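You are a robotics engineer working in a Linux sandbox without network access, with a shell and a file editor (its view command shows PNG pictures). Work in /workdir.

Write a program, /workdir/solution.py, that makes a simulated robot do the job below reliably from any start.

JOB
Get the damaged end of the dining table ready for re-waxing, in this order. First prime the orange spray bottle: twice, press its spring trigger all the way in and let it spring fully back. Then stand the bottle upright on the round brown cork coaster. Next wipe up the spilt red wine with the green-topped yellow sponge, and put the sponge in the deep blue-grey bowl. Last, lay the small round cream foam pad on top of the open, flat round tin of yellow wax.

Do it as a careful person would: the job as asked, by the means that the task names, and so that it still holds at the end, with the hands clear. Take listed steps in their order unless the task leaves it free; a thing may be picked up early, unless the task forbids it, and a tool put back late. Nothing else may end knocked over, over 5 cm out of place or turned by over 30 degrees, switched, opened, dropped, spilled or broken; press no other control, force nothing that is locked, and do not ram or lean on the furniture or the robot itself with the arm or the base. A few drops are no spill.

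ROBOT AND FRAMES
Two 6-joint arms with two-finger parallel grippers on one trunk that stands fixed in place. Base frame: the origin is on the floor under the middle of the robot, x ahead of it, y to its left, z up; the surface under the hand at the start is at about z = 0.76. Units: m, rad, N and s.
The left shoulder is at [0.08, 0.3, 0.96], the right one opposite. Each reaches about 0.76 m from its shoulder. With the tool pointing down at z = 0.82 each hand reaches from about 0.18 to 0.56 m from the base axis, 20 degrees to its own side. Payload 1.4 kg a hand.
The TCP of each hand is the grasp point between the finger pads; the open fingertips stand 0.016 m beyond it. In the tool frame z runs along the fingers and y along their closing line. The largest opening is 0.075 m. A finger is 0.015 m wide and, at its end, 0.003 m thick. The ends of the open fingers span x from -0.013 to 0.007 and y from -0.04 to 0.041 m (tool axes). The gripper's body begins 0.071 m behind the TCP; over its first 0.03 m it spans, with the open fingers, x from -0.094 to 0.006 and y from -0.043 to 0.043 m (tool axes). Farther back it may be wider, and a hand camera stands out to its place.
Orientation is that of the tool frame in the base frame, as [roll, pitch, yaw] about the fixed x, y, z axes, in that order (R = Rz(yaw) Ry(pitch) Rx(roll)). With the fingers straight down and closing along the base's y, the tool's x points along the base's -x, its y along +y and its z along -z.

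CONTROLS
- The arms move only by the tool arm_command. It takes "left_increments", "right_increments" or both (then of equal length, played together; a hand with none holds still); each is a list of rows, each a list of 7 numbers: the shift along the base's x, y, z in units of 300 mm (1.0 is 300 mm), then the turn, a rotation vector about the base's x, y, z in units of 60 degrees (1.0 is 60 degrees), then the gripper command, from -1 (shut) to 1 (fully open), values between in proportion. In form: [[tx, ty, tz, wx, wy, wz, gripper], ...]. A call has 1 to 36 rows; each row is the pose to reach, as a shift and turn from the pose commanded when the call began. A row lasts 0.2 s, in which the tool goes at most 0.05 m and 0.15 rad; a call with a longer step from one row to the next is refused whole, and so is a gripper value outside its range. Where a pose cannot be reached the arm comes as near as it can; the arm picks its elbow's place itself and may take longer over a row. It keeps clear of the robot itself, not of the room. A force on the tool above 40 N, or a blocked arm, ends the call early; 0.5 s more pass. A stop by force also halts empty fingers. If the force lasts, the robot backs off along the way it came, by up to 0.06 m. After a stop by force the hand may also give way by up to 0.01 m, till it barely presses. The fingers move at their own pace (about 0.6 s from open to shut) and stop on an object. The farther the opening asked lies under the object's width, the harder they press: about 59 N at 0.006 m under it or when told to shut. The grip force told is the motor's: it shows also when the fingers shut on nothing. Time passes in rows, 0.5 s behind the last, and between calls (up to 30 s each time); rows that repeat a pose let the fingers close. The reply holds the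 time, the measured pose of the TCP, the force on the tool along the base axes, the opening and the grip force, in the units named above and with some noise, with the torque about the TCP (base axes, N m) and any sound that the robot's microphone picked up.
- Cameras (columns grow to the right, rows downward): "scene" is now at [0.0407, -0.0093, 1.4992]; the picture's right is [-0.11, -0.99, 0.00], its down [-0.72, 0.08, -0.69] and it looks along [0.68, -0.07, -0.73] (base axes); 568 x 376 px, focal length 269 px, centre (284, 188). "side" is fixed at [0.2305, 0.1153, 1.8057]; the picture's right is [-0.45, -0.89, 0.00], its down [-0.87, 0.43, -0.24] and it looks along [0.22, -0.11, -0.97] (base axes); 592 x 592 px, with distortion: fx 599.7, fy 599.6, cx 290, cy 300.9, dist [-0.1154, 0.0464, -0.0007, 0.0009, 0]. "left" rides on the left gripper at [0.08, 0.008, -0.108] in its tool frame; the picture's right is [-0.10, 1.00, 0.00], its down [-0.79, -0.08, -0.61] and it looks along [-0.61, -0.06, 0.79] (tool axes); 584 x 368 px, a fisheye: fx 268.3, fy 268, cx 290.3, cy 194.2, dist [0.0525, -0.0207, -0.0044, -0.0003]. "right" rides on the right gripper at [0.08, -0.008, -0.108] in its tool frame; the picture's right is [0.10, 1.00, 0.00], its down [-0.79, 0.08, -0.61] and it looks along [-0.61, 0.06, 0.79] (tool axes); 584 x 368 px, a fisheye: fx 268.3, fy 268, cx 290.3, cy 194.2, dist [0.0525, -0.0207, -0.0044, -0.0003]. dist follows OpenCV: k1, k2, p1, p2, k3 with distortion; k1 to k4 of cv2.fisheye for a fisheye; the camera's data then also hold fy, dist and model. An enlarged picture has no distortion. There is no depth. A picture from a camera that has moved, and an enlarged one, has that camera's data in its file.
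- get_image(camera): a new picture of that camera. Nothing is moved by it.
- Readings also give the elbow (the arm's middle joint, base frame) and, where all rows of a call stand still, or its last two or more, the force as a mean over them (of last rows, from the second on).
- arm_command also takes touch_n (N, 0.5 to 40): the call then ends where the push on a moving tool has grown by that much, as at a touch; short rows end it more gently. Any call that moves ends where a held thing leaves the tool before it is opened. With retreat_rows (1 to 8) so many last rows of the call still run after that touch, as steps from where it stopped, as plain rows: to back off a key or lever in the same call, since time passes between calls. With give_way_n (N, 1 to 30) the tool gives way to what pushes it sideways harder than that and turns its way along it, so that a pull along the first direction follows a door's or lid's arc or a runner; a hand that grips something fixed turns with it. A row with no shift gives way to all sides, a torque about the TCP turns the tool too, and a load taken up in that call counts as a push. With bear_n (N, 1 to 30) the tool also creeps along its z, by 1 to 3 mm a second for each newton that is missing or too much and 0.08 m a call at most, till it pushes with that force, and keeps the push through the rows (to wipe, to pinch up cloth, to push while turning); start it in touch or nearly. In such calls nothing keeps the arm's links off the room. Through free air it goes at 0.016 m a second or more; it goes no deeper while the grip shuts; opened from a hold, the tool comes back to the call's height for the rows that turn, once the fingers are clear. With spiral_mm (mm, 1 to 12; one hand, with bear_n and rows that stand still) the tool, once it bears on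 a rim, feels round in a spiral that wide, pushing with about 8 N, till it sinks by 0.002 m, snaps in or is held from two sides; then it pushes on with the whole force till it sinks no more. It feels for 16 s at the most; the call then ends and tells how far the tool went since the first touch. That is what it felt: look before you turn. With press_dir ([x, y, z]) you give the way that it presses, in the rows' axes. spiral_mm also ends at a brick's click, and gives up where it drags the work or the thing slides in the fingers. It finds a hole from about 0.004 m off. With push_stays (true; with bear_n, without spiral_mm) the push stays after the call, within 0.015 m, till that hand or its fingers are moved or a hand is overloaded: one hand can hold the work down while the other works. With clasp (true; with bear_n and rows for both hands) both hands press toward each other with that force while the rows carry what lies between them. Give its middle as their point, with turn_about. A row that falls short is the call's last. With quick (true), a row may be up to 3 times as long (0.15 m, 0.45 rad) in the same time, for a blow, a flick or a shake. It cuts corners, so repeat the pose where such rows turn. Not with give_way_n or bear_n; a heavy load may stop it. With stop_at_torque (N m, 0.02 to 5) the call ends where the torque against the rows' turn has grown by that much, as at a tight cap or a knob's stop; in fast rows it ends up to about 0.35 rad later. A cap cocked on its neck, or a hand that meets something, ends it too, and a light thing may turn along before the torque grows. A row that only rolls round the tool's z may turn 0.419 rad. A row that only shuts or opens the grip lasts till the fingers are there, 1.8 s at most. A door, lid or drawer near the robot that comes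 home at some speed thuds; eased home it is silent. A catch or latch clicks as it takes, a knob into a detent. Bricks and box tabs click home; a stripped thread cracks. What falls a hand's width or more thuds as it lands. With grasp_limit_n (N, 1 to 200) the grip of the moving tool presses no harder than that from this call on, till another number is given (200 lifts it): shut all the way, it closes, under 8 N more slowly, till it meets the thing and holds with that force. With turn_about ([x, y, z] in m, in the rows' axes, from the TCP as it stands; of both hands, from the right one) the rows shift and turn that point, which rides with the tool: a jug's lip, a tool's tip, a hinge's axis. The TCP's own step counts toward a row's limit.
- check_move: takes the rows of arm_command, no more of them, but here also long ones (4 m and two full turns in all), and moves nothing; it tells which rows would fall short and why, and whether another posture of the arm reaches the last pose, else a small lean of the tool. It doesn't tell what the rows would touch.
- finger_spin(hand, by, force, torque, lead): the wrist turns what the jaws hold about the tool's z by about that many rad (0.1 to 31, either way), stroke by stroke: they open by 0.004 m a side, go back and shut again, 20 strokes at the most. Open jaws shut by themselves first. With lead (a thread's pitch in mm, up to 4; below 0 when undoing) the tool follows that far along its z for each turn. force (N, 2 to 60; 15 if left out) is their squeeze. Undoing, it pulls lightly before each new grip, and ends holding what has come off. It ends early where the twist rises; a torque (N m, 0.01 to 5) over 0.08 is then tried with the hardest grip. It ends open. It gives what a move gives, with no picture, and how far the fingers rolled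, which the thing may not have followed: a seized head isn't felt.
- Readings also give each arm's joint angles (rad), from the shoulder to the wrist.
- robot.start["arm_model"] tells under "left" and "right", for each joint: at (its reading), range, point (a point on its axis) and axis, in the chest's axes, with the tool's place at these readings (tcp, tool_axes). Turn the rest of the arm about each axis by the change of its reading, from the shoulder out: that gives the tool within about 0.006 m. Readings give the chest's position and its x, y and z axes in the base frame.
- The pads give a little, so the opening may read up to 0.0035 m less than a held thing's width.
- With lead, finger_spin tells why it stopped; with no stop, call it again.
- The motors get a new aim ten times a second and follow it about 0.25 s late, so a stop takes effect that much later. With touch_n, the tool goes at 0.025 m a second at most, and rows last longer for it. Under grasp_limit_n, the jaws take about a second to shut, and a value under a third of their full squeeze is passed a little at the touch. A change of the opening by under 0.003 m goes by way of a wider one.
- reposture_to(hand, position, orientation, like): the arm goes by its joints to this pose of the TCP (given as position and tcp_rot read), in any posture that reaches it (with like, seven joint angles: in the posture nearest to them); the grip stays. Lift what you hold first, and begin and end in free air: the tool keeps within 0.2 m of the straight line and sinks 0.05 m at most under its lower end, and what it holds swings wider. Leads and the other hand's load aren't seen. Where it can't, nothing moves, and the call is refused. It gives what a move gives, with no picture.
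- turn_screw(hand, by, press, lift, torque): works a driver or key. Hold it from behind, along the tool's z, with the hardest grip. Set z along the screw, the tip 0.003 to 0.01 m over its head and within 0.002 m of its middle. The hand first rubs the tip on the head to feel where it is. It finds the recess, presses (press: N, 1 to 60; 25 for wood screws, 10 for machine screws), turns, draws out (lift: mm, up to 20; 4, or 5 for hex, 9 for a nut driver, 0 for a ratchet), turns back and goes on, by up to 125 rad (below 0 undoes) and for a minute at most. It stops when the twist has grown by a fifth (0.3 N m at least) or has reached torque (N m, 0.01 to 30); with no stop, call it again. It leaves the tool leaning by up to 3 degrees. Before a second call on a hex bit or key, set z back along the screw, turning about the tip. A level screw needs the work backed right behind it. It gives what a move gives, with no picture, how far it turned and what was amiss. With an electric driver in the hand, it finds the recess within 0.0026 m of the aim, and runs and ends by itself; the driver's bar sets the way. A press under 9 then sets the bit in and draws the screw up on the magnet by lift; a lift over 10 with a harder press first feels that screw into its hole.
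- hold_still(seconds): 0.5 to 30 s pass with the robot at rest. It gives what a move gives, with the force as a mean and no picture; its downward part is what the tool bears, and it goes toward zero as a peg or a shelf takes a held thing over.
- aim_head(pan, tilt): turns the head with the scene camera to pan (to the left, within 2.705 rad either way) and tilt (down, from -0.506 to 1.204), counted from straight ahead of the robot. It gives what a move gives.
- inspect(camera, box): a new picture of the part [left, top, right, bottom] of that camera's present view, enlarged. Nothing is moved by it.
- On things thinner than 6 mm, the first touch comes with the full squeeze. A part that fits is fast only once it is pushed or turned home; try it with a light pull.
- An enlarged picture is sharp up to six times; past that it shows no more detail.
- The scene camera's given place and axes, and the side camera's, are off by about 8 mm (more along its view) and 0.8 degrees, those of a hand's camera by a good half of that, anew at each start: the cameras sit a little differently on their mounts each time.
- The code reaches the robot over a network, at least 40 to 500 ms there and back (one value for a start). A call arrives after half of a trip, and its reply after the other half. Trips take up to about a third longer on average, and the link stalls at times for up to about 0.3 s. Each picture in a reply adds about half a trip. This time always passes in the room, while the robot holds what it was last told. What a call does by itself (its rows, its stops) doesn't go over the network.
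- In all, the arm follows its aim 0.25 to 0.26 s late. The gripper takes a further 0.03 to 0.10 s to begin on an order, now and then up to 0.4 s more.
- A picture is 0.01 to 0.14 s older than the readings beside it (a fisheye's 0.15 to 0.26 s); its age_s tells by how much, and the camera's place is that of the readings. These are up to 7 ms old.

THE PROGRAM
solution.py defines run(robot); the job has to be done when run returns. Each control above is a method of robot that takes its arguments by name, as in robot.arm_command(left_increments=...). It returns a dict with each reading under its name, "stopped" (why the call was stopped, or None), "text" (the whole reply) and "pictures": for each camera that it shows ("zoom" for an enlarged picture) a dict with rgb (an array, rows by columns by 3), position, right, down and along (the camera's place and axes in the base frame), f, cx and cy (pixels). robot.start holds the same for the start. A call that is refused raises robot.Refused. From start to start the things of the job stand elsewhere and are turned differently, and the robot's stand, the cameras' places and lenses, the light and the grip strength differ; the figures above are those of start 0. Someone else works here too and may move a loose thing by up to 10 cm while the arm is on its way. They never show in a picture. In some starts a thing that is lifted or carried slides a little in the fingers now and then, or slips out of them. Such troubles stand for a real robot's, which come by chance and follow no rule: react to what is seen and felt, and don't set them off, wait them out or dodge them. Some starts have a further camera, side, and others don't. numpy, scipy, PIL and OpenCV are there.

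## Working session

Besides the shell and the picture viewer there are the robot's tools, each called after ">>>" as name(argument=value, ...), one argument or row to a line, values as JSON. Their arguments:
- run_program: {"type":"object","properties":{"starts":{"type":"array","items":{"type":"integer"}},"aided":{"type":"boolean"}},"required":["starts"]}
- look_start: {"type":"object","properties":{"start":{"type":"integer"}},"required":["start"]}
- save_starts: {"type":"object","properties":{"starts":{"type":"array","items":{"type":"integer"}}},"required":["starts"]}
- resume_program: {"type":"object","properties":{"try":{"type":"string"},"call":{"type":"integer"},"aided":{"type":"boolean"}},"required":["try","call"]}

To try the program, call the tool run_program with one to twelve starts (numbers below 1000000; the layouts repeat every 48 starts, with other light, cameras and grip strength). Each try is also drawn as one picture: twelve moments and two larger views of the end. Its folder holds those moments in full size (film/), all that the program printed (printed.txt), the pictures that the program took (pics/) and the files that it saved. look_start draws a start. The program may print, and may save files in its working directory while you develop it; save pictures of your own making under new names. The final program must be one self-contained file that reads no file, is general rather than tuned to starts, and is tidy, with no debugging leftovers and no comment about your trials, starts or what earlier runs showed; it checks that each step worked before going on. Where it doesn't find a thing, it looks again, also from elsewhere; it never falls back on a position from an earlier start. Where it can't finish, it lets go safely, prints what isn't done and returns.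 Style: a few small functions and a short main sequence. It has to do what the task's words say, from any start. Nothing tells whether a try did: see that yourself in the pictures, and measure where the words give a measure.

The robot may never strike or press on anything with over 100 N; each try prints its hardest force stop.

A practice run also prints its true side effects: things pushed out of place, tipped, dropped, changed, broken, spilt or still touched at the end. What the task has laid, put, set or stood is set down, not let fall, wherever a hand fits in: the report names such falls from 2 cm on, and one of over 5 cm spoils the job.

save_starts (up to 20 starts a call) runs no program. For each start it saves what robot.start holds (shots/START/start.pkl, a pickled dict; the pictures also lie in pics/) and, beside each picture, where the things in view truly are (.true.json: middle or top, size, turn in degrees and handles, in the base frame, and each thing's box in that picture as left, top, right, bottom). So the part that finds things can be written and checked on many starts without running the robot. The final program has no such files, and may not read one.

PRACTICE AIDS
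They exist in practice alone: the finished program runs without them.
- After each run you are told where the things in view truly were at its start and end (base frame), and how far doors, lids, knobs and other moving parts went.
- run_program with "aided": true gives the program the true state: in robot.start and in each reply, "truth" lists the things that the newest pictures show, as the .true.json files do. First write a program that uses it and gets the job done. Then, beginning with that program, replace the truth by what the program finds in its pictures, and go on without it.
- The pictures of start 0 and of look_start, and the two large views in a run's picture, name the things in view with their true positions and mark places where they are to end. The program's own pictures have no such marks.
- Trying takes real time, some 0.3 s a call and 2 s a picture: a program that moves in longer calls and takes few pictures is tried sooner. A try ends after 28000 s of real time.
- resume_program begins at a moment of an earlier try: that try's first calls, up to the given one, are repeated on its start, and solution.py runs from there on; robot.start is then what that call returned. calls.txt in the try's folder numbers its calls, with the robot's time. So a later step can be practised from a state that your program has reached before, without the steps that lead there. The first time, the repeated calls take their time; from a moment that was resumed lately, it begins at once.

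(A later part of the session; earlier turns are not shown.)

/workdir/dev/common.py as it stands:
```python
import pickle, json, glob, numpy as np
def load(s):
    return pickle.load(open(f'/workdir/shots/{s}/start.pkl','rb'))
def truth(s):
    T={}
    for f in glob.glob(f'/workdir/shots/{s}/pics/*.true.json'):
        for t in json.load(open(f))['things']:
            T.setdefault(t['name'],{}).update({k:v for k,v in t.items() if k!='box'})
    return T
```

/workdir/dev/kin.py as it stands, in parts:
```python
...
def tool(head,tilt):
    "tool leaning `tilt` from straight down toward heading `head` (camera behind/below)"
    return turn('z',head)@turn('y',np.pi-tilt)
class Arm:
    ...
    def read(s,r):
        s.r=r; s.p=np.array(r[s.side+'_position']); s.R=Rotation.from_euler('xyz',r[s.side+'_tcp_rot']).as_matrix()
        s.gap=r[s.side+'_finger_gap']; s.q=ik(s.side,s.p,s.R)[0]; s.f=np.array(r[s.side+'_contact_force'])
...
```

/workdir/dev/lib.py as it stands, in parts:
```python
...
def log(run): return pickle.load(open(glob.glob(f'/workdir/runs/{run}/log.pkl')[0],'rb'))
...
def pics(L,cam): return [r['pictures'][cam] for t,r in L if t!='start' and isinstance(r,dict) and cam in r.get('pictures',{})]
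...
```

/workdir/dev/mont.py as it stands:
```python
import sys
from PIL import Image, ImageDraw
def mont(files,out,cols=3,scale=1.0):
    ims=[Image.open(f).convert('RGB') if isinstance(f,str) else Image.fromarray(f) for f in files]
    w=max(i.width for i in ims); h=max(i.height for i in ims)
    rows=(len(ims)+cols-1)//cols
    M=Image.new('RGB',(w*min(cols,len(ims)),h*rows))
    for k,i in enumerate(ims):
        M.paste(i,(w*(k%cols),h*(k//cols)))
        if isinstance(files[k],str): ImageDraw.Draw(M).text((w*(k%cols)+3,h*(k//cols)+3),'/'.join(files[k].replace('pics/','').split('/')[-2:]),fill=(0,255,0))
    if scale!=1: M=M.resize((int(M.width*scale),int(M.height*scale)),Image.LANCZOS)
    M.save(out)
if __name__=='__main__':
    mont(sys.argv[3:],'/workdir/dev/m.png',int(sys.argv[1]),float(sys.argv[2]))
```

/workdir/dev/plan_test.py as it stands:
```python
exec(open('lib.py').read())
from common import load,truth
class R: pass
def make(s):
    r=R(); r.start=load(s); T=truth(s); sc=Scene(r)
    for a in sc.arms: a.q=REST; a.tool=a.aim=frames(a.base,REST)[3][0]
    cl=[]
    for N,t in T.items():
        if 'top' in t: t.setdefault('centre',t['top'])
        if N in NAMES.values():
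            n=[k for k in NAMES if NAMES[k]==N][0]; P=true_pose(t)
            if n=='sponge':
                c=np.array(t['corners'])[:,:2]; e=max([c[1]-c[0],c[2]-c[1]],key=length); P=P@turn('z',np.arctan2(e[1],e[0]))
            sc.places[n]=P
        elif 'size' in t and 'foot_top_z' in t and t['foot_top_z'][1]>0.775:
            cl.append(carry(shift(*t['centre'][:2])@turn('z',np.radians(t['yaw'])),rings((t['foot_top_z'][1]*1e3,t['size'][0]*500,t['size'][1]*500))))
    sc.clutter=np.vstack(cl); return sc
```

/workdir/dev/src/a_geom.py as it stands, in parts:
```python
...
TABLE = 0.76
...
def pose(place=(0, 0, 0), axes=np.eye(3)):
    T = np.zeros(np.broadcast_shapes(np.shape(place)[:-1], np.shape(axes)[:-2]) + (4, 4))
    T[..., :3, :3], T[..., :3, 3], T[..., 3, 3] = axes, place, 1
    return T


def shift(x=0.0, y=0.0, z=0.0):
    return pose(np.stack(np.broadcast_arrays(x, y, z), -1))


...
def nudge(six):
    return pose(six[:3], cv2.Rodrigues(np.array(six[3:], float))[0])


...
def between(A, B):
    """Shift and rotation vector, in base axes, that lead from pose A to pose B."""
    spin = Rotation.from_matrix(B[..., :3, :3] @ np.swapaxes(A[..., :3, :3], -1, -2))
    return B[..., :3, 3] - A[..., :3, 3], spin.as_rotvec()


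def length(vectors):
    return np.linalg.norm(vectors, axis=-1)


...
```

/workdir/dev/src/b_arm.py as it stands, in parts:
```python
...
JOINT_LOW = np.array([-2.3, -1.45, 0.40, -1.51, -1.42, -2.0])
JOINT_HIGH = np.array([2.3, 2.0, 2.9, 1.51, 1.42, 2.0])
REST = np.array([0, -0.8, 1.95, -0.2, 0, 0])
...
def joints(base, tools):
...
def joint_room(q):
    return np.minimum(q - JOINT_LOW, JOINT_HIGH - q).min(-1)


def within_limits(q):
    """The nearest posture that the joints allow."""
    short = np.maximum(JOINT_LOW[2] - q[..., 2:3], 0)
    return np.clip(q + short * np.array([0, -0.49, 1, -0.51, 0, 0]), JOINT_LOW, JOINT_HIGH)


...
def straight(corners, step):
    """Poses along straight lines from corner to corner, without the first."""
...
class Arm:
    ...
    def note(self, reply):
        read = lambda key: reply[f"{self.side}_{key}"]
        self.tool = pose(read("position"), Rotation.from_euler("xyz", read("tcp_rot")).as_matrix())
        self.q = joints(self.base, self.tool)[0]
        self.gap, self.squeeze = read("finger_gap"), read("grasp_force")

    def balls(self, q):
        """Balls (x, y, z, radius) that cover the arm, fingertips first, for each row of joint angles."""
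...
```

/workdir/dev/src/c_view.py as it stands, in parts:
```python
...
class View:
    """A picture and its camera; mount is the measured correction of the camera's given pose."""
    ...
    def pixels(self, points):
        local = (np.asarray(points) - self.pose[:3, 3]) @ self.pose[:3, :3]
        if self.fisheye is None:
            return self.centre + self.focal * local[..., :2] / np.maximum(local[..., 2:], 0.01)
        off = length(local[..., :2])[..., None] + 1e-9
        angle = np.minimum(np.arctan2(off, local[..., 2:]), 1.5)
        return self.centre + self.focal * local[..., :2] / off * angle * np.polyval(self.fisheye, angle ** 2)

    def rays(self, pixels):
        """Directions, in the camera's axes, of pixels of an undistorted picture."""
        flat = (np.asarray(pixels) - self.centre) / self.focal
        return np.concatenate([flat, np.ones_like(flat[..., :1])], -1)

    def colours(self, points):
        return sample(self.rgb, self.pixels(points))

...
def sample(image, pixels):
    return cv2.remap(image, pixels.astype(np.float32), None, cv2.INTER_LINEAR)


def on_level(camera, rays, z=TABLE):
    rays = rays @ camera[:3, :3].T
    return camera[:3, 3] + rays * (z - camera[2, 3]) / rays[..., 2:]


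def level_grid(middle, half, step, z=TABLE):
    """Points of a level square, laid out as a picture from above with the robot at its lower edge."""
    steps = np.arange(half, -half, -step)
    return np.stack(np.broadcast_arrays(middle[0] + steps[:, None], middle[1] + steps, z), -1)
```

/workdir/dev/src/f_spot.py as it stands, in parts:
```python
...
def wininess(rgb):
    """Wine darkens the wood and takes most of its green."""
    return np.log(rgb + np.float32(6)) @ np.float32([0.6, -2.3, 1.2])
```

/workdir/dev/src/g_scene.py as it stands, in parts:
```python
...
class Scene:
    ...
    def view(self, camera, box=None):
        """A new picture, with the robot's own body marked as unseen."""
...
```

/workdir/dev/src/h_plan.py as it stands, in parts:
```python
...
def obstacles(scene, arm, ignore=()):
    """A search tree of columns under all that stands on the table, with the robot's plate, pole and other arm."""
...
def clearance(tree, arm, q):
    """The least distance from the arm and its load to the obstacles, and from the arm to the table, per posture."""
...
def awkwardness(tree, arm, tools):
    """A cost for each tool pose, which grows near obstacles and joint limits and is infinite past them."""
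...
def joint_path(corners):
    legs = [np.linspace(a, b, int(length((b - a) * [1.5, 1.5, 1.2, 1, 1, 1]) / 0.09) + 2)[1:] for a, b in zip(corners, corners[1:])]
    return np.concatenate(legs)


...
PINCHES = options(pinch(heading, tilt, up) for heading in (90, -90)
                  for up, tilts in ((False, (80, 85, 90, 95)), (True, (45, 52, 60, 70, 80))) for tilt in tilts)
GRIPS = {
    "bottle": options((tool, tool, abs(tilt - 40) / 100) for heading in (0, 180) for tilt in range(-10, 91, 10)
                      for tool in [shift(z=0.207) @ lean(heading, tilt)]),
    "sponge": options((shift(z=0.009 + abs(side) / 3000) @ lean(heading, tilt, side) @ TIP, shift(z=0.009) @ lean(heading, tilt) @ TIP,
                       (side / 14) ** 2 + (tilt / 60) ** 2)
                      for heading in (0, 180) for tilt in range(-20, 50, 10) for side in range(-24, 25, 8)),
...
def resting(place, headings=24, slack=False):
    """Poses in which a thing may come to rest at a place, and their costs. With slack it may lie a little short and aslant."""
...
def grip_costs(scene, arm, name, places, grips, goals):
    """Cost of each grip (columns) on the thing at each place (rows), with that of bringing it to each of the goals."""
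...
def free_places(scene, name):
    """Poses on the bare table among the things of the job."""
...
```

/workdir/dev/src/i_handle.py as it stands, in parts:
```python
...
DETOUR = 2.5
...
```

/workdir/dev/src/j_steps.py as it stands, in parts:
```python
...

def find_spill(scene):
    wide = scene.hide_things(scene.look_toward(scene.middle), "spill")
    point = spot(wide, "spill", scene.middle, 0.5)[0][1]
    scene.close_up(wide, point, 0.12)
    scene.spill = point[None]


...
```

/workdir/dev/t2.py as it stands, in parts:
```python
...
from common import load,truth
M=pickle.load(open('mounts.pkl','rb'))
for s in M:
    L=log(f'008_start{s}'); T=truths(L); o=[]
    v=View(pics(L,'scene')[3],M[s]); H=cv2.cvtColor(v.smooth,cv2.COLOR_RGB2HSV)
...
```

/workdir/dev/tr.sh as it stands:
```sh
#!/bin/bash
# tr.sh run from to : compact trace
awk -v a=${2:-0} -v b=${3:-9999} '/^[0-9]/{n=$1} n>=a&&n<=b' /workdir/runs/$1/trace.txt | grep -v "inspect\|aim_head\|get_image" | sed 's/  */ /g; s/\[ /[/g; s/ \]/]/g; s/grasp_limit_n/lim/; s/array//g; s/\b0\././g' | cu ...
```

```bash
cd /workdir/dev; ./tr.sh 010_start46 0 9; cat > first.py <<'EOF'
exec(open('plan_test.py').read())
def cur(arm):
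    p=within_limits(joints(arm.base,straight([arm.tool,shift(z=max(0,TABLE+.29-arm.tool[2,3]))@arm.tool],0.02)))
    return np.vstack([p,joint_path([p[-1],REST])])
def alt(arm,dz,back):
    p=within_limits(joints(arm.base,straight([arm.tool,shift(z=dz)@arm.tool],0.02)))
    v=p[-1].copy(); v[1]=back
    return np.vstack([p,joint_path([p[-1],v,REST])])
for s in range(48):
    sc=make(s)
    for k in (0,1):
        arm=sc.arms[k]; arm.note(sc.robot.start); tree=obstacles(sc,arm)
        c=[clearance(tree,arm,p).min() for p in (arm.q,cur(arm),alt(arm,.001,-.8),alt(arm,.06,-.8),alt(arm,.12,-.8))]
        if min(c)<0.04: print(s,k,arm.tool[:3,3],arm.q,np.array(c),sc.places['bottle'][:2,3])
        arm.q=REST
EOF
python3 first.py
```

```text
1 2.5 survey>line L n9 d[21.6 -.1 162.1] p[.317 .303 1.039] F[-5.6 -.7 -10.] gap .0750/.0 
2 8.7 survey L n26 d[-16.7 2. 355.7] p[.31 .3 1.404] F[-.1 -1.2 2.6] gap .0750/.1 !! ['heard: thud, thud']
 T bot [.53, -.042, .782] -123.0 95
 T pad [.532, -.161, .772] .784
 T tin [.575, .037, .771] 10.0 0
3 9.9 survey>jaws L n2 d[-. . .] p[.31 .3 1.404] F[.7 -.9 1.7] gap .0750/.1 lim=200
4 11.4 survey>calibrate_hand L n3 d[. . .] p[.31 .3 1.404] F[.4 -.9 1.6] gap .0750/.1 
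 # fingers left [-.012 -.001 .011] .89
6 15.1 survey>line R n9 d[55.4 -.1 161.8] p[.452 -.302 1.046] F[.8 -.5 .2] gap .0750/.0 
7 22.6 survey R n33 d[-142.1 2. 356.4] p[.311 -.3 1.402] F[.3 -.8 2.4] gap .0750/.0 
8 23.9 survey>jaws R n2 d[-. . .] p[.311 -.3 1.402] F[.8 .4 1.5] gap .0750/.1 lim=200
9 25.4 survey>calibrate_hand R n3 d[. . .] p[.311 -.3 1.402] F[.1 -1. 2.3] gap .0750/.1 
0 1 [ 0.394 -0.3    0.884] [ 0.003  0.467  1.632  1.055  0.007 -0.003] [0.023 0.041 0.024 0.043 0.04 ] [0.487 0.204]
2 0 [0.497 0.302 0.887] [ 0.001  0.909  0.882  1.35  -0.007  0.005] [0.026 0.039 0.027 0.036 0.038] [0.397 0.218]
2 1 [ 0.397 -0.299  0.884] [ 0.005  0.468  1.628  1.047  0.006 -0.004] [0.023 0.041 0.024 0.043 0.04 ] [0.397 0.218]
3 0 [0.304 0.299 0.886] [-0.002  0.137  2.062  0.95   0.004  0.003] [0.013 0.015 0.013 0.015 0.014] [0.425 0.292]
3 1 [ 0.397 -0.298  0.884] [ 0.006  0.465  1.631  1.045  0.002 -0.004] [0.023 0.041 0.024 0.043 0.04 ] [0.425 0.292]
4 0 [0.398 0.301 0.886] [-0.     0.463  1.624  1.049 -0.004  0.005] [0.007 0.007 0.006 0.007 0.006] [0.365 0.242]
4 1 [ 0.398 -0.303  0.884] [-0.004  0.467  1.628  1.043  0.008 -0.004] [0.024 0.041 0.024 0.043 0.04 ] [0.365 0.242]
5 0 [0.396 0.299 0.884] [-0.005  0.468  1.628  1.049 -0.006  0.004] [0.011 0.011 0.011 0.011 0.011] [0.461 0.178]
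5 1 [ 0.398 -0.301  0.884] [-0.005  0.468  1.628  1.044 -0.007 -0.006] [0.024 0.042 0.024 0.043 0.04 ] [0.461 0.178]
6 1 [ 0.399 -0.303  0.885] [-0.005  0.468  1.626  1.043  0.006 -0.006] [0.024 0.042 0.025 0.039 0.044] [0.434 0.162]
7 0 [0.307 0.298 0.885] [-0.006  0.136  2.065  0.933  0.005  0.004] [0.012 0.012 0.012 0.012 0.012] [0.431 0.219]
7 1 [ 0.398 -0.302  0.885] [-0.003  0.467  1.627  1.043  0.007 -0.004] [0.026 0.043 0.027 0.04  0.042] [0.431 0.219]
8 0 [0.497 0.301 0.888] [-0.001  0.902  0.888  1.346 -0.007  0.003] [0.021 0.037 0.022 0.039 0.037] [0.384 0.252]
8 1 [ 0.394 -0.303  0.884] [-0.004  0.468  1.629  1.056  0.008 -0.005] [0.027 0.044 0.028 0.045 0.042] [0.384 0.252]
9 0 [0.498 0.3   0.864] [-0.003  0.909  0.973  1.25  -0.007  0.006] [0.016 0.017 0.016 0.017 0.017] [0.431 0.243]
9 1 [ 0.397 -0.3    0.885] [ 0.003  0.468  1.627  1.047  0.007 -0.003] [0.024 0.042 0.025 0.039 0.044] [0.431 0.243]
10 0 [0.398 0.298 0.885] [-0.004  0.466  1.627  1.045  0.007  0.005] [0.04  0.041 0.04  0.04  0.041] [0.327 0.036]
11 0 [0.302 0.3   0.89 ] [0.005 0.132 2.051 0.973 0.007 0.006] [0.025 0.033 0.025 0.033 0.032] [0.452 0.229]
11 1 [ 0.398 -0.299  0.885] [ 0.005  0.466  1.628  1.043  0.007 -0.005] [0.025 0.042 0.026 0.039 0.044] [0.452 0.229]
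12 0 [0.398 0.298 0.886] [-0.002  0.466  1.624  1.049  0.007  0.005] [0.021 0.026 0.021 0.027 0.026] [0.493 0.18 ]
12 1 [ 0.398 -0.303  0.885] [-0.005  0.466  1.629  1.044  0.006 -0.005] [0.027 0.044 0.028 0.041 0.045] [0.493 0.18 ]
13 0 [0.497 0.299 0.888] [-0.     0.905  0.886  1.344  0.007  0.004] [0.016 0.034 0.017 0.031 0.033] [0.418 0.281]
14 0 [0.396 0.298 0.886] [-0.004  0.466  1.625  1.054  0.007  0.004] [0.037 0.037 0.037 0.037 0.037] [0.518 0.182]
14 1 [ 0.398 -0.303  0.885] [-0.006  0.467  1.627  1.045  0.006 -0.005] [0.023 0.041 0.024 0.038 0.04 ] [0.518 0.182]
15 1 [ 0.397 -0.302  0.885] [-0.003  0.466  1.629  1.045  0.007 -0.004] [0.023 0.041 0.024 0.038 0.04 ] [0.358 0.123]
16 0 [0.397 0.297 0.885] [-0.005  0.465  1.628  1.048  0.008  0.005] [0.026 0.03  0.026 0.029 0.031] [0.388 0.195]
16 1 [ 0.397 -0.303  0.884] [-0.005  0.467  1.63   1.045  0.007 -0.006] [0.026 0.043 0.027 0.045 0.042] [0.388 0.195]
18 0 [0.306 0.3   0.885] [-0.005  0.137  2.064  0.939 -0.004  0.006] [0.026 0.03  0.026 0.029 0.029] [0.459 0.239]
18 1 [ 0.398 -0.301  0.885] [-0.004  0.466  1.627  1.043 -0.006 -0.004] [0.029 0.045 0.03  0.042 0.046] [0.459 0.239]
19 0 [0.499 0.302 0.892] [ 0.001  0.904  0.866  1.357 -0.008  0.004] [0.013 0.033 0.014 0.033 0.03 ] [0.431 0.267]
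20 0 [0.397 0.299 0.888] [-0.004  0.462  1.621  1.056 -0.004  0.005] [0.016 0.017 0.016 0.018 0.017] [0.402 0.209]
20 1 [ 0.398 -0.301  0.884] [ 0.002  0.467  1.629  1.043  0.009 -0.003] [0.031 0.046 0.032 0.048 0.045] [0.402 0.209]
21 0 [0.497 0.303 0.859] [ 0.004  0.917  0.978  1.244 -0.006  0.006] [0.027 0.029 0.027 0.028 0.029] [0.428 0.221]
21 1 [ 0.397 -0.3    0.884] [-0.004  0.468  1.628  1.046 -0.007 -0.005] [0.029 0.045 0.03  0.047 0.044] [0.428 0.221]
23 1 [ 0.394 -0.3    0.884] [ 0.004  0.467  1.631  1.055  0.007 -0.004] [0.037 0.051 0.038 0.052 0.05 ] [0.495 0.171]
24 0 [0.497 0.304 0.861] [ 0.005  0.917  0.969  1.257 -0.009  0.005] [0.03  0.04  0.03  0.038 0.039] [0.383 0.235]
24 1 [ 0.398 -0.297  0.885] [ 0.006  0.465  1.629  1.043 -0.007 -0.004] [0.029 0.045 0.03  0.042 0.047] [0.383 0.235]
25 1 [ 0.398 -0.302  0.885] [-0.003  0.467  1.627  1.043  0.006 -0.004] [0.027 0.044 0.028 0.041 0.043] [0.453 0.224]
26 1 [ 0.398 -0.3    0.885] [ 0.004  0.465  1.629  1.04   0.006 -0.006] [0.031 0.047 0.032 0.044 0.046] [0.454 0.207]
27 0 [0.304 0.298 0.892] [-0.005  0.129  2.047  0.973  0.007  0.006] [0.023 0.033 0.023 0.03  0.031] [0.444 0.222]
27 1 [ 0.397 -0.303  0.884] [-0.005  0.467  1.628  1.046  0.008 -0.003] [0.022 0.041 0.023 0.042 0.039] [0.444 0.222]
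28 1 [ 0.399 -0.301  0.885] [-0.005  0.466  1.627  1.04  -0.006 -0.004] [0.03  0.046 0.03  0.043 0.045] [0.518 0.239]
29 0 [0.398 0.301 0.874] [ 0.     0.477  1.659  1.001 -0.007  0.004] [0.006 0.006 0.006 0.006 0.006] [0.411 0.198]
29 1 [ 0.398 -0.302  0.885] [-0.004  0.466  1.627  1.043  0.006 -0.003] [0.023 0.042 0.024 0.038 0.043] [0.411 0.198]
30 1 [ 0.398 -0.3    0.885] [ 0.005  0.468  1.625  1.046  0.007 -0.002] [0.026 0.043 0.027 0.04  0.042] [0.445 0.208]
31 0 [0.398 0.299 0.886] [-0.006  0.466  1.625  1.048 -0.007  0.004] [0.021 0.022 0.021 0.022 0.022] [0.417 0.199]
31 1 [ 0.394 -0.303  0.884] [-0.005  0.468  1.63   1.057  0.006 -0.006] [0.024 0.042 0.025 0.044 0.041] [0.417 0.199]
33 0 [0.398 0.3   0.885] [0.002 0.464 1.628 1.045 0.005 0.004] [-0.001 -0.001 -0.001 -0.001 -0.001] [0.41  0.181]
33 1 [ 0.398 -0.299  0.884] [ 0.005  0.467  1.631  1.039  0.006 -0.006] [0.024 0.041 0.025 0.043 0.04 ] [0.41  0.181]
34 0 [0.4   0.303 0.887] [ 0.005  0.463  1.623  1.043 -0.006  0.004] [0.032 0.034 0.032 0.033 0.035] [0.552 0.269]
34 1 [ 0.307 -0.3    0.884] [ 0.005  0.139  2.064  0.934  0.006 -0.003] [0.004 0.015 0.004 0.017 0.014] [0.552 0.269]
35 0 [0.397 0.301 0.885] [-0.001  0.465  1.629  1.048 -0.009  0.005] [0.011 0.016 0.011 0.015 0.016] [0.401 0.21 ]
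35 1 [ 0.397 -0.299  0.884] [ 0.006  0.469  1.626  1.047  0.006 -0.003] [0.031 0.046 0.032 0.048 0.045] [0.401 0.21 ]
36 1 [ 0.398 -0.303  0.885] [-0.005  0.465  1.629  1.04   0.007 -0.006] [0.027 0.044 0.027 0.04  0.042] [0.42  0.118]
37 0 [0.499 0.3   0.893] [ 0.004  0.905  0.863  1.36   0.007 -0.005] [0.037 0.054 0.038 0.05  0.054] [0.406 0.239]
37 1 [ 0.396 -0.3    0.885] [ 0.005  0.466  1.629  1.048  0.007 -0.005] [0.024 0.042 0.025 0.039 0.044] [0.406 0.239]
38 1 [ 0.394 -0.303  0.885] [-0.004  0.466  1.631  1.056  0.008 -0.003] [0.031 0.046 0.031 0.043 0.045] [0.339 0.112]
39 0 [0.398 0.302 0.886] [ 0.004  0.464  1.625  1.048 -0.004  0.002] [0.008 0.011 0.008 0.011 0.011] [0.393 0.215]
39 1 [ 0.398 -0.299  0.885] [ 0.006  0.465  1.63   1.043  0.007 -0.005] [0.028 0.045 0.029 0.042 0.044] [0.393 0.215]
40 1 [ 0.394 -0.3    0.884] [ 0.002  0.468  1.63   1.056  0.006 -0.004] [0.024 0.024 0.024 0.024 0.024] [ 0.343 -0.174]
42 0 [0.498 0.3   0.889] [0.    0.905 0.877 1.349 0.004 0.005] [0.031 0.033 0.032 0.033 0.034] [0.398 0.259]
42 1 [ 0.394 -0.3    0.885] [ 0.004  0.468  1.629  1.057  0.006 -0.005] [0.024 0.042 0.025 0.039 0.043] [0.398 0.259]
43 1 [ 0.398 -0.302  0.884] [-0.003  0.467  1.628  1.041  0.007 -0.003] [0.023 0.041 0.024 0.043 0.04 ] [0.328 0.224]
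44 0 [0.498 0.297 0.888] [-0.005  0.91   0.874  1.353  0.006  0.006] [0.04  0.053 0.041 0.055 0.053] [0.375 0.24 ]
44 1 [ 0.399 -0.303  0.884] [-0.004  0.467  1.627  1.04   0.009 -0.005] [0.034 0.049 0.035 0.05  0.048] [0.375 0.24 ]
45 0 [0.396 0.299 0.885] [-0.005  0.466  1.629  1.049 -0.007  0.003] [0.034 0.034 0.034 0.034 0.034] [0.386 0.165]
45 1 [ 0.397 -0.3    0.884] [ 0.004  0.466  1.629  1.047  0.006 -0.005] [0.023 0.041 0.024 0.043 0.04 ] [0.386 0.165]
46 0 [0.306 0.298 0.885] [-0.003  0.136  2.065  0.937  0.008  0.005] [0.012 0.012 0.012 0.012 0.012] [0.441 0.206]
46 1 [ 0.398 -0.302  0.885] [-0.002  0.467  1.628  1.044  0.007 -0.005] [0.023 0.041 0.024 0.038 0.042] [0.441 0.206]
47 1 [ 0.397 -0.301  0.885] [-0.004  0.466  1.629  1.045 -0.006 -0.003] [0.028 0.044 0.029 0.041 0.046] [0.492 0.229]
```

```bash
cd /workdir/dev; python3 - <<'EOF'
exec(open('lib.py').read())
L=log('010_start46')
for t,r in L[:3]:
    for x in r.get('truth',[]):
        if 'spray' in x['name']: print(t,{k:v for k,v in x.items() if k in('name','centre','yaw','tilt','size','now','foot_top_z')})
P=L[0][1]['pictures']; print(P.keys())
mont([P[k]['rgb'] for k in P if k!='right'],'m.png',3,1)
EOF
ls ../runs/010_start46/film | head -20
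```

```text
start {'name': 'small spray bottle trigger', 'centre': [0.414, 0.234, 0.94], 'now': -0.0}
start {'name': 'small spray bottle', 'centre': [0.435, 0.212, 0.872], 'size': [0.099, 0.052, 0.225], 'yaw': -46.0, 'tilt': 0, 'foot_top_z': [0.76, 0.985]}
arm_command {'name': 'small spray bottle trigger', 'centre': [0.422, 0.241, 1.083], 'now': -0.0}
arm_command {'name': 'small spray bottle', 'centre': [0.435, 0.225, 1.012], 'size': [0.099, 0.052, 0.225], 'yaw': -46.0, 'tilt': 9, 'foot_top_z': [0.892, 1.131]}
arm_command {'name': 'small spray bottle trigger', 'centre': [0.603, -0.053, 0.776], 'now': -0.0}
arm_command {'name': 'small spray bottle', 'centre': [0.53, -0.042, 0.782], 'size': [0.099, 0.052, 0.225], 'yaw': -123.0, 'tilt': 95, 'foot_top_z': [0.745, 0.819]}
dict_keys(['scene', 'right', 'left', 'side'])
00_0s.png
01_33s.png
02_42s.png
03_72s.png
04_106s.png
05_131s.png
06_162s.png
07_198s.png
08_247s.png
09_303s.png
10_323s.png
11_359s.png
```

View /workdir/dev/m.png

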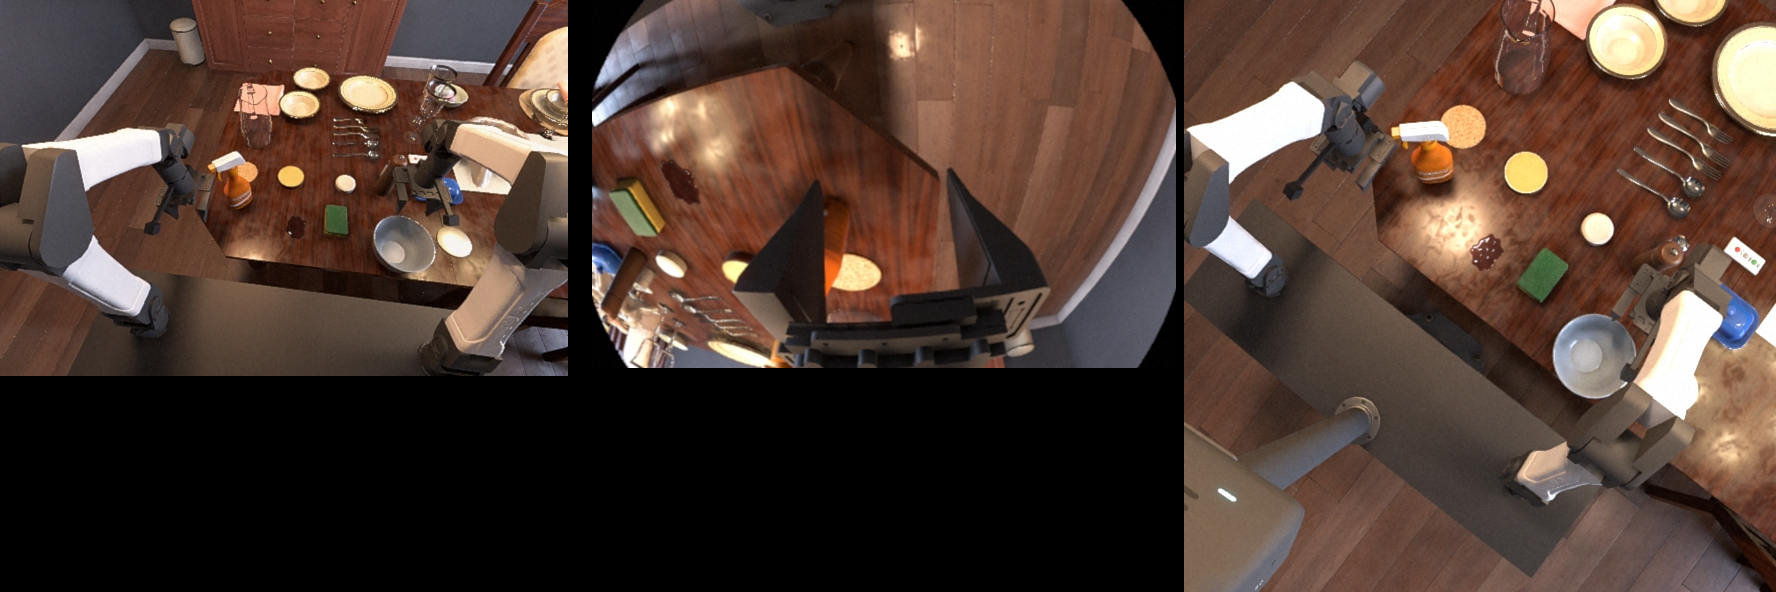

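```bash
cd /workdir/dev; cat > feas.py <<'EOF'
exec(open('plan_test.py').read())
import time
def plan(scene,name,grips,goals):
    costs = lambda places, *work: np.array([grip_costs(scene, arm, name, places, *work) for arm in scene.arms])
    place=scene.places[name]; direct = costs(place[None], grips, goals)[:, 0]
    out='%s%.1f'%('LR'[direct.min(1).argmin()],direct.min())
    if direct.min()>DETOUR:
        places = free_places(scene, name)
        first=costs(place[None], GRIPS[name], ())
        moving = (first + costs(places, (GRIPS[name][1], None, 0), ())).min((0, 2))
        move, spin = between(place, places)
        second=costs(places, grips, goals).min((0, 2))
        total = moving + second + 2 * length(move) + 0.2 * length(spin) * (name != "pad")
        k=total.argmin()
        out+='[%.1f=%.1f+%.1f]'%(total.min(),moving[k],second[k])
        if total.min()+DETOUR<direct.min(): scene.places[name]=places[k]; out+='*'
    return out.ljust(22)
for s in map(int,sys.argv[1:]):
    sc=make(s); t=time.time(); P=sc.places
    sc.spill=(P['sponge'][:3,3]*0.6+P['bottle'][:3,3]*0.4)[None]
    o=[plan(sc,'bottle',PINCHES,())]
    o.append(plan(sc,'bottle',GRIPS['bottle'],[resting(P['coaster'][:3,3]+[0,0,.006])])); P['bottle']=pose(P['coaster'][:3,3])@pose(axes=P['bottle'][:3,:3])
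    o.append(plan(sc,'sponge',GRIPS['sponge'],[resting(sc.spill[0]),resting(P['bowl'][:3,3]+[0,0,.018])])); del P['sponge']
    o.append(plan(sc,'pad',GRIPS['pad'],[resting(P['tin'][:3,3]+[0,0,.021],slack=True)]))
    print(s,*o,'%.0fs'%(time.time()-t),flush=True)
EOF
(OMP_NUM_THREADS=1 python3 feas.py $(seq 0 23) > f0.txt &  OMP_NUM_THREADS=1 python3 feas.py $(seq 24 47) > f1.txt; wait); cat f0.txt f1.txt | sed 's/  */ /g'
```

```text
0 L1.0 Linf[0.3=0.2+0.0]* R1.1 R13.1[5.4=4.6+0.6]* 4s
1 L0.3 L0.0 R5.3[5.2=2.4+2.6] L10.8[13.7=10.4+3.2] 3s
2 Linf[0.6=0.2+0.0]* L0.0 R1.2 L0.6 5s
3 R0.8 Linf[0.5=0.4+0.0]* R2.6[2.6=0.3+2.3] L3.3[4.5=1.0+3.3] 5s
4 Linf[0.5=0.2+0.1]* L0.0 R1.0 L0.7 5s
5 R0.1 L0.2 R1.6 R11.0[15.7=14.4+1.0] 3s
6 L0.0 L0.0 R0.9 L11.0[11.4=0.4+11.0] 2s
7 R0.2 L0.2 R2.1 R2.8[3.1=1.8+1.1] 3s
8 L0.0 L0.0 R1.0 R0.6 3s
9 R0.0 L0.0 R1.0 R1.3 3s
10 L0.1 L0.0 R2.7[2.8=0.0+2.7] L3.5[2.6=0.4+2.0] 8s
11 R0.0 L0.0 R1.6 L1.1 1s
12 R0.0 L0.1 R1.2 R0.8 2s
13 Linf[0.2=0.1+0.0]* L0.0 R3.0[3.4=2.1+1.2] L2.1 5s
14 R0.0 Linf[0.6=0.3+0.1]* R1.6 R2.3 2s
15 L0.1 L0.0 R0.9 R0.3 4s
16 R0.2 L0.0 R1.1 L0.4 3s
17 R0.0 L0.1 R2.0 L3.2[1.8=0.6+1.1] 2s
18 R0.0 L0.0 R1.2 L3.3[3.8=0.4+3.3] 2s
19 R0.2 L0.1 R1.1 L2.6[3.0=0.4+2.6] 2s
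20 R0.1 L0.0 R1.3 R2.0 2s
21 R0.1 L0.0 R1.1 L1.1 1s
22 R0.2 R0.2 R1.5 L0.6 3s
23 L0.4 L0.1 R1.0 R0.6 2s
24 Linf[0.6=0.1+0.2]* L0.0 R3.1[3.3=2.0+1.0] L1.1 8s
25 Linf[0.6=0.3+0.0]* L0.0 R1.0 L4.5[5.4=1.3+3.9] 3s
26 R0.9 Linf[0.4=0.2+0.0]* R1.1 R2.2 3s
27 R0.2 L0.0 R0.9 L1.5 2s
28 R0.7 Linf[inf=inf+0.0] R3.6[2.9=0.2+2.4] L0.6 4s
29 Linf[0.3=0.1+0.0]* L0.0 R1.1 R2.9[3.6=3.0+0.4] 5s
30 L1.3 L0.0 R1.4 Linf[inf=inf+inf] 3s
31 R0.1 L0.0 R1.1 L0.6 2s
32 L0.1 L0.0 R1.9 L15.6[13.0=0.4+12.5]* 3s
33 R0.4 L0.1 R0.9 R0.6 2s
34 L0.3 L0.3 L1.0 L0.4 5s
35 L0.0 L0.0 R2.4 Linf[15.0=6.5+8.2]* 3s
36 R0.4 L0.0 R1.2 R0.4 3s
37 R0.4 L0.0 R1.1 R4.9[1.2=0.5+0.6]* 3s
38 R3.5[0.1=0.0+0.1]* L0.0 R1.1 R0.6 3s
39 L0.0 L0.0 R0.9 R0.6 4s
40 Linf[0.4=0.1+0.0]* R0.0 R1.8 R0.0 4s
41 Linf[0.8=0.2+0.0]* L0.0 L1.0 L0.0 5s
42 R0.0 L0.0 R1.0 L0.8 2s
43 R1.8 L0.2 R1.1 L2.4 1s
44 Linf[0.5=0.1+0.0]* L0.0 R0.9 L8.8[6.6=0.8+5.7] 3s
45 Linf[0.3=0.0+0.1]* L0.0 R1.6 R3.7[6.0=5.2+0.4] 4s
46 R0.0 L0.0 R1.0 R0.4 4s
47 L1.0 L0.4 R1.7 L3.0[1.1=0.4+0.6] 2s
```

```bash
cd /workdir/dev; cat > feas2.py <<'EOF'
exec(open('plan_test.py').read())
for s in map(int,sys.argv[1:]):
    sc=make(s); P=sc.places; P['bottle']=pose(P['coaster'][:3,3])@pose(axes=P['bottle'][:3,:3]); del P['sponge']
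    print('==',s,{n:[round(float(length(P[n][:2,3]-a.base[:2])),3) for a in sc.arms] for n in('pad','tin')})
    for arm in sc.arms:
      for what,tools,tree in (('pick',P['pad']@GRIPS['pad'][0],obstacles(sc,arm,['pad'])),('put',(resting(P['tin'][:3,3]+[0,0,.021],slack=True)[0][:,None]@GRIPS['pad'][0][:7]).reshape(-1,4,4),obstacles(sc,arm,['pad','tin','coaster']))):
        c=awkwardness(tree,arm,tools); k=c.argmin()
        if c[k]==np.inf: continue
        q=joints(arm.base,tools[k]); b=arm.balls(q)[0]; d,i=tree.query(b[:,:3]); d=d-b[:,3]
        print('  ',arm.side[0],what,round(c[k],1),'opt',k%7,'room %.2f j%d'%(joint_room(q)[0],np.minimum(q-JOINT_LOW,JOINT_HIGH-q).argmin()),'obst %.3f ball %d'%(d.min(),d.argmin()),tree.data[i[d.argmin()]],'table %.3f'%((b[12:,2]-b[12:,3]).min()-TABLE))
EOF
python3 feas2.py 0 1 5 6 30 32 35 44 45; python3 - <<'EOF'
import sys; sys.path.insert(0,'/workdir/dev')
from mont import mont
from common import load
mont([load(s)['pictures']['scene']['rgb'][60:340,90:490] for s in (1,5,6,30,32,35,28,44)],'/workdir/dev/m.png',4,1.15)
EOF
```

```text
== 0 {'pad': [0.776, 0.668], 'tin': [0.667, 0.749]}
   l put 0.0 opt 4 room 0.46 j2 obst 0.064 ball 18 [0.618 0.216 0.834] table 0.030
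   r pick 1.5 opt 5 room 0.17 j2 obst 0.015 ball 23 [ 0.654 -0.192  0.846] table 0.009
   r put 2.3 opt 6 room 0.18 j2 obst 0.054 ball 42 [ 0.16  -0.225  0.893] table 0.006
== 1 {'pad': [0.684, 0.708], 'tin': [0.71, 0.821]}
   l pick 3.5 opt 5 room 0.19 j2 obst 0.005 ball 18 [0.624 0.09  0.816] table 0.009
   l put 0.6 opt 6 room 0.40 j2 obst 0.021 ball 49 [0.54  0.144 0.972] table 0.018
   r pick 3.4 opt 6 room 0.26 j2 obst 0.020 ball 22 [0.612 0.078 0.846] table 0.003
== 5 {'pad': [0.812, 0.7], 'tin': [0.677, 0.7]}
   l put 0.0 opt 5 room 0.31 j2 obst 0.070 ball 42 [0.16  0.225 0.893] table 0.030
   r pick 6.3 opt 6 room 0.11 j2 obst -0.002 ball 23 [ 0.696 -0.192  0.846] table 0.003
   r put 0.0 opt 5 room 0.27 j2 obst 0.068 ball 42 [ 0.16  -0.24   0.893] table 0.029
== 6 {'pad': [0.636, 0.646], 'tin': [0.716, 0.797]}
   l pick 0.0 opt 2 room 0.23 j2 obst 0.038 ball 18 [0.588 0.114 0.828] table 0.042
   l put 3.2 opt 6 room 0.22 j2 obst 0.006 ball 36 [0.618 0.156 0.918] table 0.010
   r pick 0.0 opt 3 room 0.36 j2 obst 0.041 ball 6 [0.588 0.09  0.768] table 0.023
== 30 {'pad': [0.723, 0.733], 'tin': [0.568, 0.669]}
   l put 0.0 opt 1 room 0.45 j2 obst 0.074 ball 18 [0.57  0.24  0.852] table 0.068
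   r put 0.0 opt 4 room 0.37 j2 obst 0.070 ball 42 [ 0.16  -0.195  0.893] table 0.030
== 32 {'pad': [0.71, 0.636], 'tin': [0.696, 0.795]}
   l pick 3.4 opt 6 room 0.23 j2 obst 0.056 ball 42 [0.16  0.21  0.893] table 0.003
   l put 7.2 opt 6 room 0.52 j2 obst -0.005 ball 47 [0.456 0.198 0.984] table 0.023
   r pick 0.0 opt 2 room 0.28 j2 obst 0.073 ball 42 [ 0.16  -0.24   0.893] table 0.042
== 35 {'pad': [0.745, 0.675], 'tin': [0.684, 0.802]}
   l put 7.1 opt 6 room 0.08 j2 obst -0.004 ball 21 [0.642 0.168 0.846] table 0.013
   r pick 3.1 opt 5 room 0.24 j2 obst 0.006 ball 23 [ 0.66  -0.144  0.846] table 0.009
== 44 {'pad': [0.705, 0.594], 'tin': [0.724, 0.784]}
   l pick 3.4 opt 6 room 0.31 j2 obst 0.034 ball 25 [ 0.588 -0.192  0.87 ] table 0.003
   l put 1.3 opt 6 room 0.28 j2 obst 0.025 ball 49 [0.564 0.15  0.966] table 0.010
   r pick 0.2 opt 3 room 0.30 j2 obst 0.025 ball 25 [ 0.594 -0.192  0.87 ] table 0.023
== 45 {'pad': [0.817, 0.661], 'tin': [0.595, 0.67]}
   l put 0.0 opt 5 room 0.62 j2 obst 0.041 ball 24 [0.588 0.162 0.888] table 0.030
   r pick 2.0 opt 5 room 0.13 j2 obst 0.011 ball 23 [ 0.648 -0.24   0.846] table 0.009
   r put 0.0 opt 5 room 0.59 j2 obst 0.041 ball 24 [0.588 0.162 0.888] table 0.030
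```

View /workdir/dev/m.png

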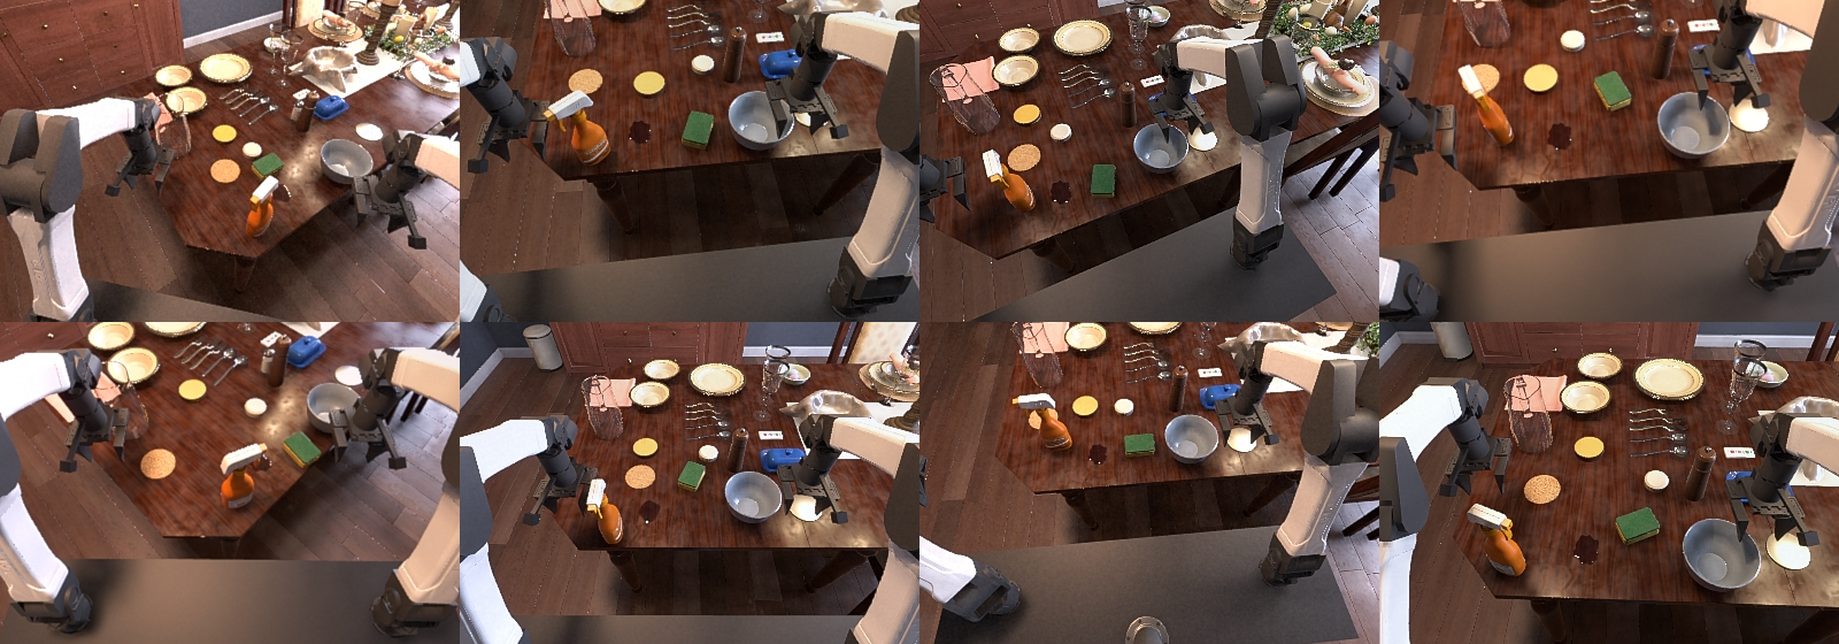

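```bash
cd /workdir/dev; cat > sp1.py <<'EOF'
exec(open('lib.py').read())
M=pickle.load(open('mounts.pkl','rb')); print(type(M), list(M)[:3])
ims=[]
for s in (1,3,5,10,14,22,28,32,34,40,41,45):
    L=log(f'008_start{s}'); Z=pics(L,'zoom'); m=M[s] if s in M else M[f'008_start{s}']
    if np.shape(m)==(6,): m=nudge(m)
    v=View(Z[-1],m); c=on_level(v.pose,v.rays(np.array(v.rgb.shape[1::-1])/2))
    g=level_grid(c,0.08,0.001); rgb=v.colours(g); w=wininess(cv2.GaussianBlur(rgb,(0,0),1))
    ims.append(np.vstack([np.uint8(255*(rgb/255)**0.7),np.repeat(np.uint8(np.clip((w-np.median(w))*130+80,0,255))[...,None],3,2)]))
print(len(Z),v.rgb.shape)
mont(ims,'m.png',6,1.4)
EOF
python3 sp1.py
```

```text
<class 'dict'> [1, 3, 5]
7 (376, 568, 3)
```

View /workdir/dev/m.png

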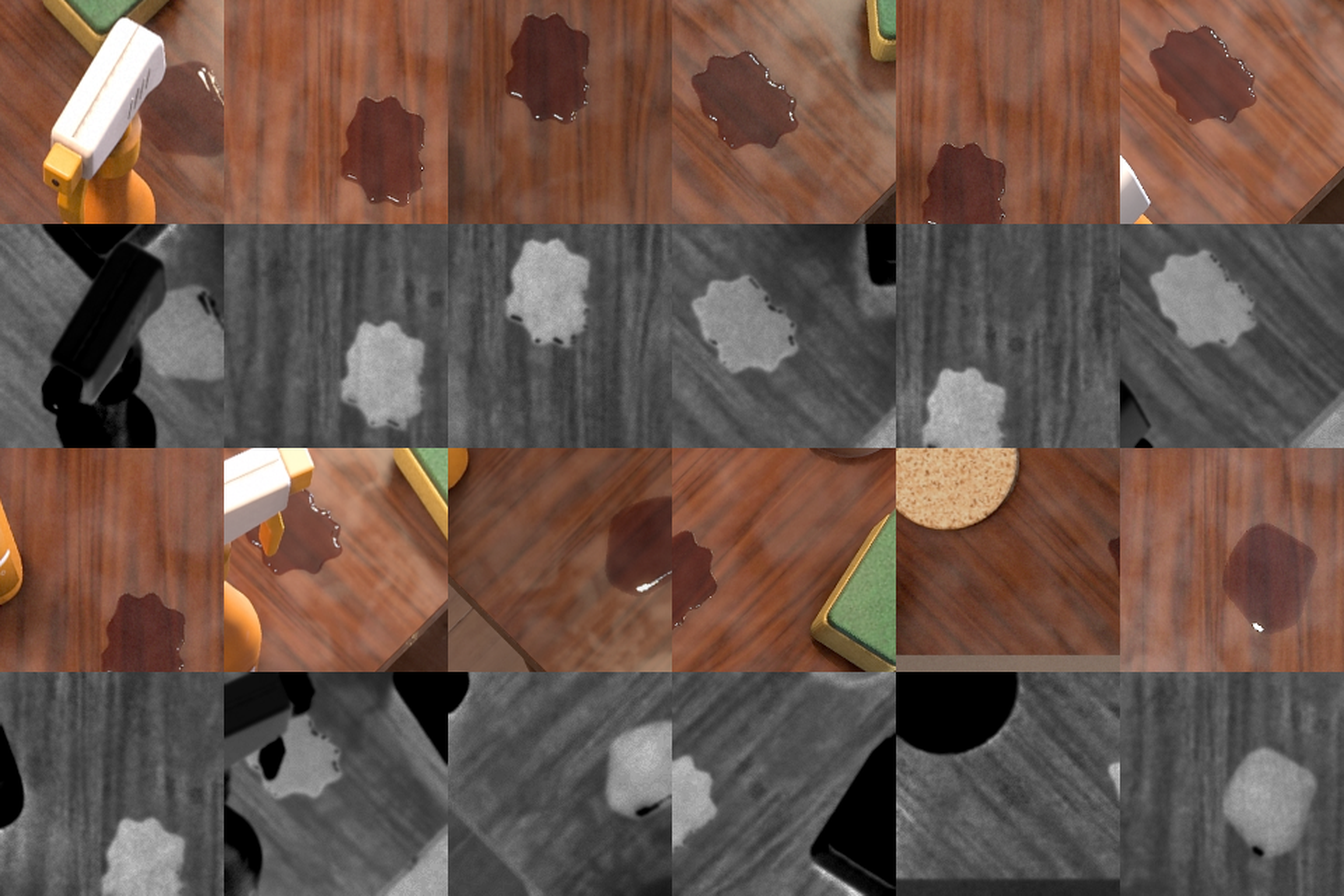

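```bash
cd /workdir/dev; cat >> src/f_spot.py <<'EOF'


def wine_in(view, middle):
    """Points of the table around middle, one a square millimetre, that lie in sharp-edged patches of wine."""
    grid = level_grid(middle, 0.09, 0.001)
    level = cv2.medianBlur(wininess(view.colours(grid)), 5)
    seen = sample(view.open, view.pixels(grid)) > 0.99
    wine = np.zeros_like(seen)
    for limit in np.median(level[seen]) + np.arange(0.15, 0.7, 0.08) if seen.any() else ():
        labels, _ = ndimage.label(ndimage.binary_opening(seen & (level > limit), iterations=2))
        for k in np.setdiff1d(labels, np.r_[0, labels[0], labels[-1], labels[:, 0], labels[:, -1]]):
            depth = ndimage.distance_transform_edt(labels == k) - ndimage.distance_transform_edt(labels != k)
            inner, outer = level[abs(depth - 3) < 1.5], level[abs(depth + 3) < 1.5]
            wine |= (labels == k) & (np.median(inner) - np.percentile(outer, 70) > 0.17)
    return grid[wine]
EOF
cat > sp2.py <<'EOF'
exec(open('lib.py').read())
M=pickle.load(open('mounts.pkl','rb')); V=[]
for s in (1,10,32,34,45): V.append(View(pics(log(f'008_start{s}'),'zoom')[-1],M[s] if np.shape(M[s])==(4,4) else nudge(M[s])))
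for run in ('009_start46','010_start46','010_start2','010_start4'):
    L=log(run); m=[r for t,r in L if t=='mounts'][0][0]
    V+=[View(r['pictures']['zoom'],m) for t,r in L if t=='inspect' and r['stack'][-3] in('find_spill','wipe')][1:]
ims=[]
for v in V:
    c=on_level(v.pose,v.rays(np.array(v.rgb.shape[1::-1])/2)); g=level_grid(c,0.09,0.001); im=np.uint8(255*(v.colours(g)/255)**0.7)
    p=wine_in(v,c); m=np.zeros(im.shape[:2],np.uint8); ij=np.round((g[0,0]-p)[:,:2]*1000).astype(int); m[ij[:,0],ij[:,1]]=1
    im[cv2.dilate(m,np.ones((7,7)))>cv2.dilate(m,np.ones((5,5)))]=(0,255,0); cv2.putText(im,str(len(p)),(3,14),0,0.5,(255,255,255)); ims.append(im)
mont(ims,'m.png',9,1)
EOF
python3 sp2.py
```

```text
Traceback (most recent call last):
  File "/workdir/dev/sp2.py", line 6, in <module>
    V+=[View(r['pictures']['zoom'],m) for t,r in L if t=='inspect' and r['stack'][-3] in('find_spill','wipe')][1:]
                                                                       ~~~~~~~~~~^^^^
IndexError: list index out of range
```

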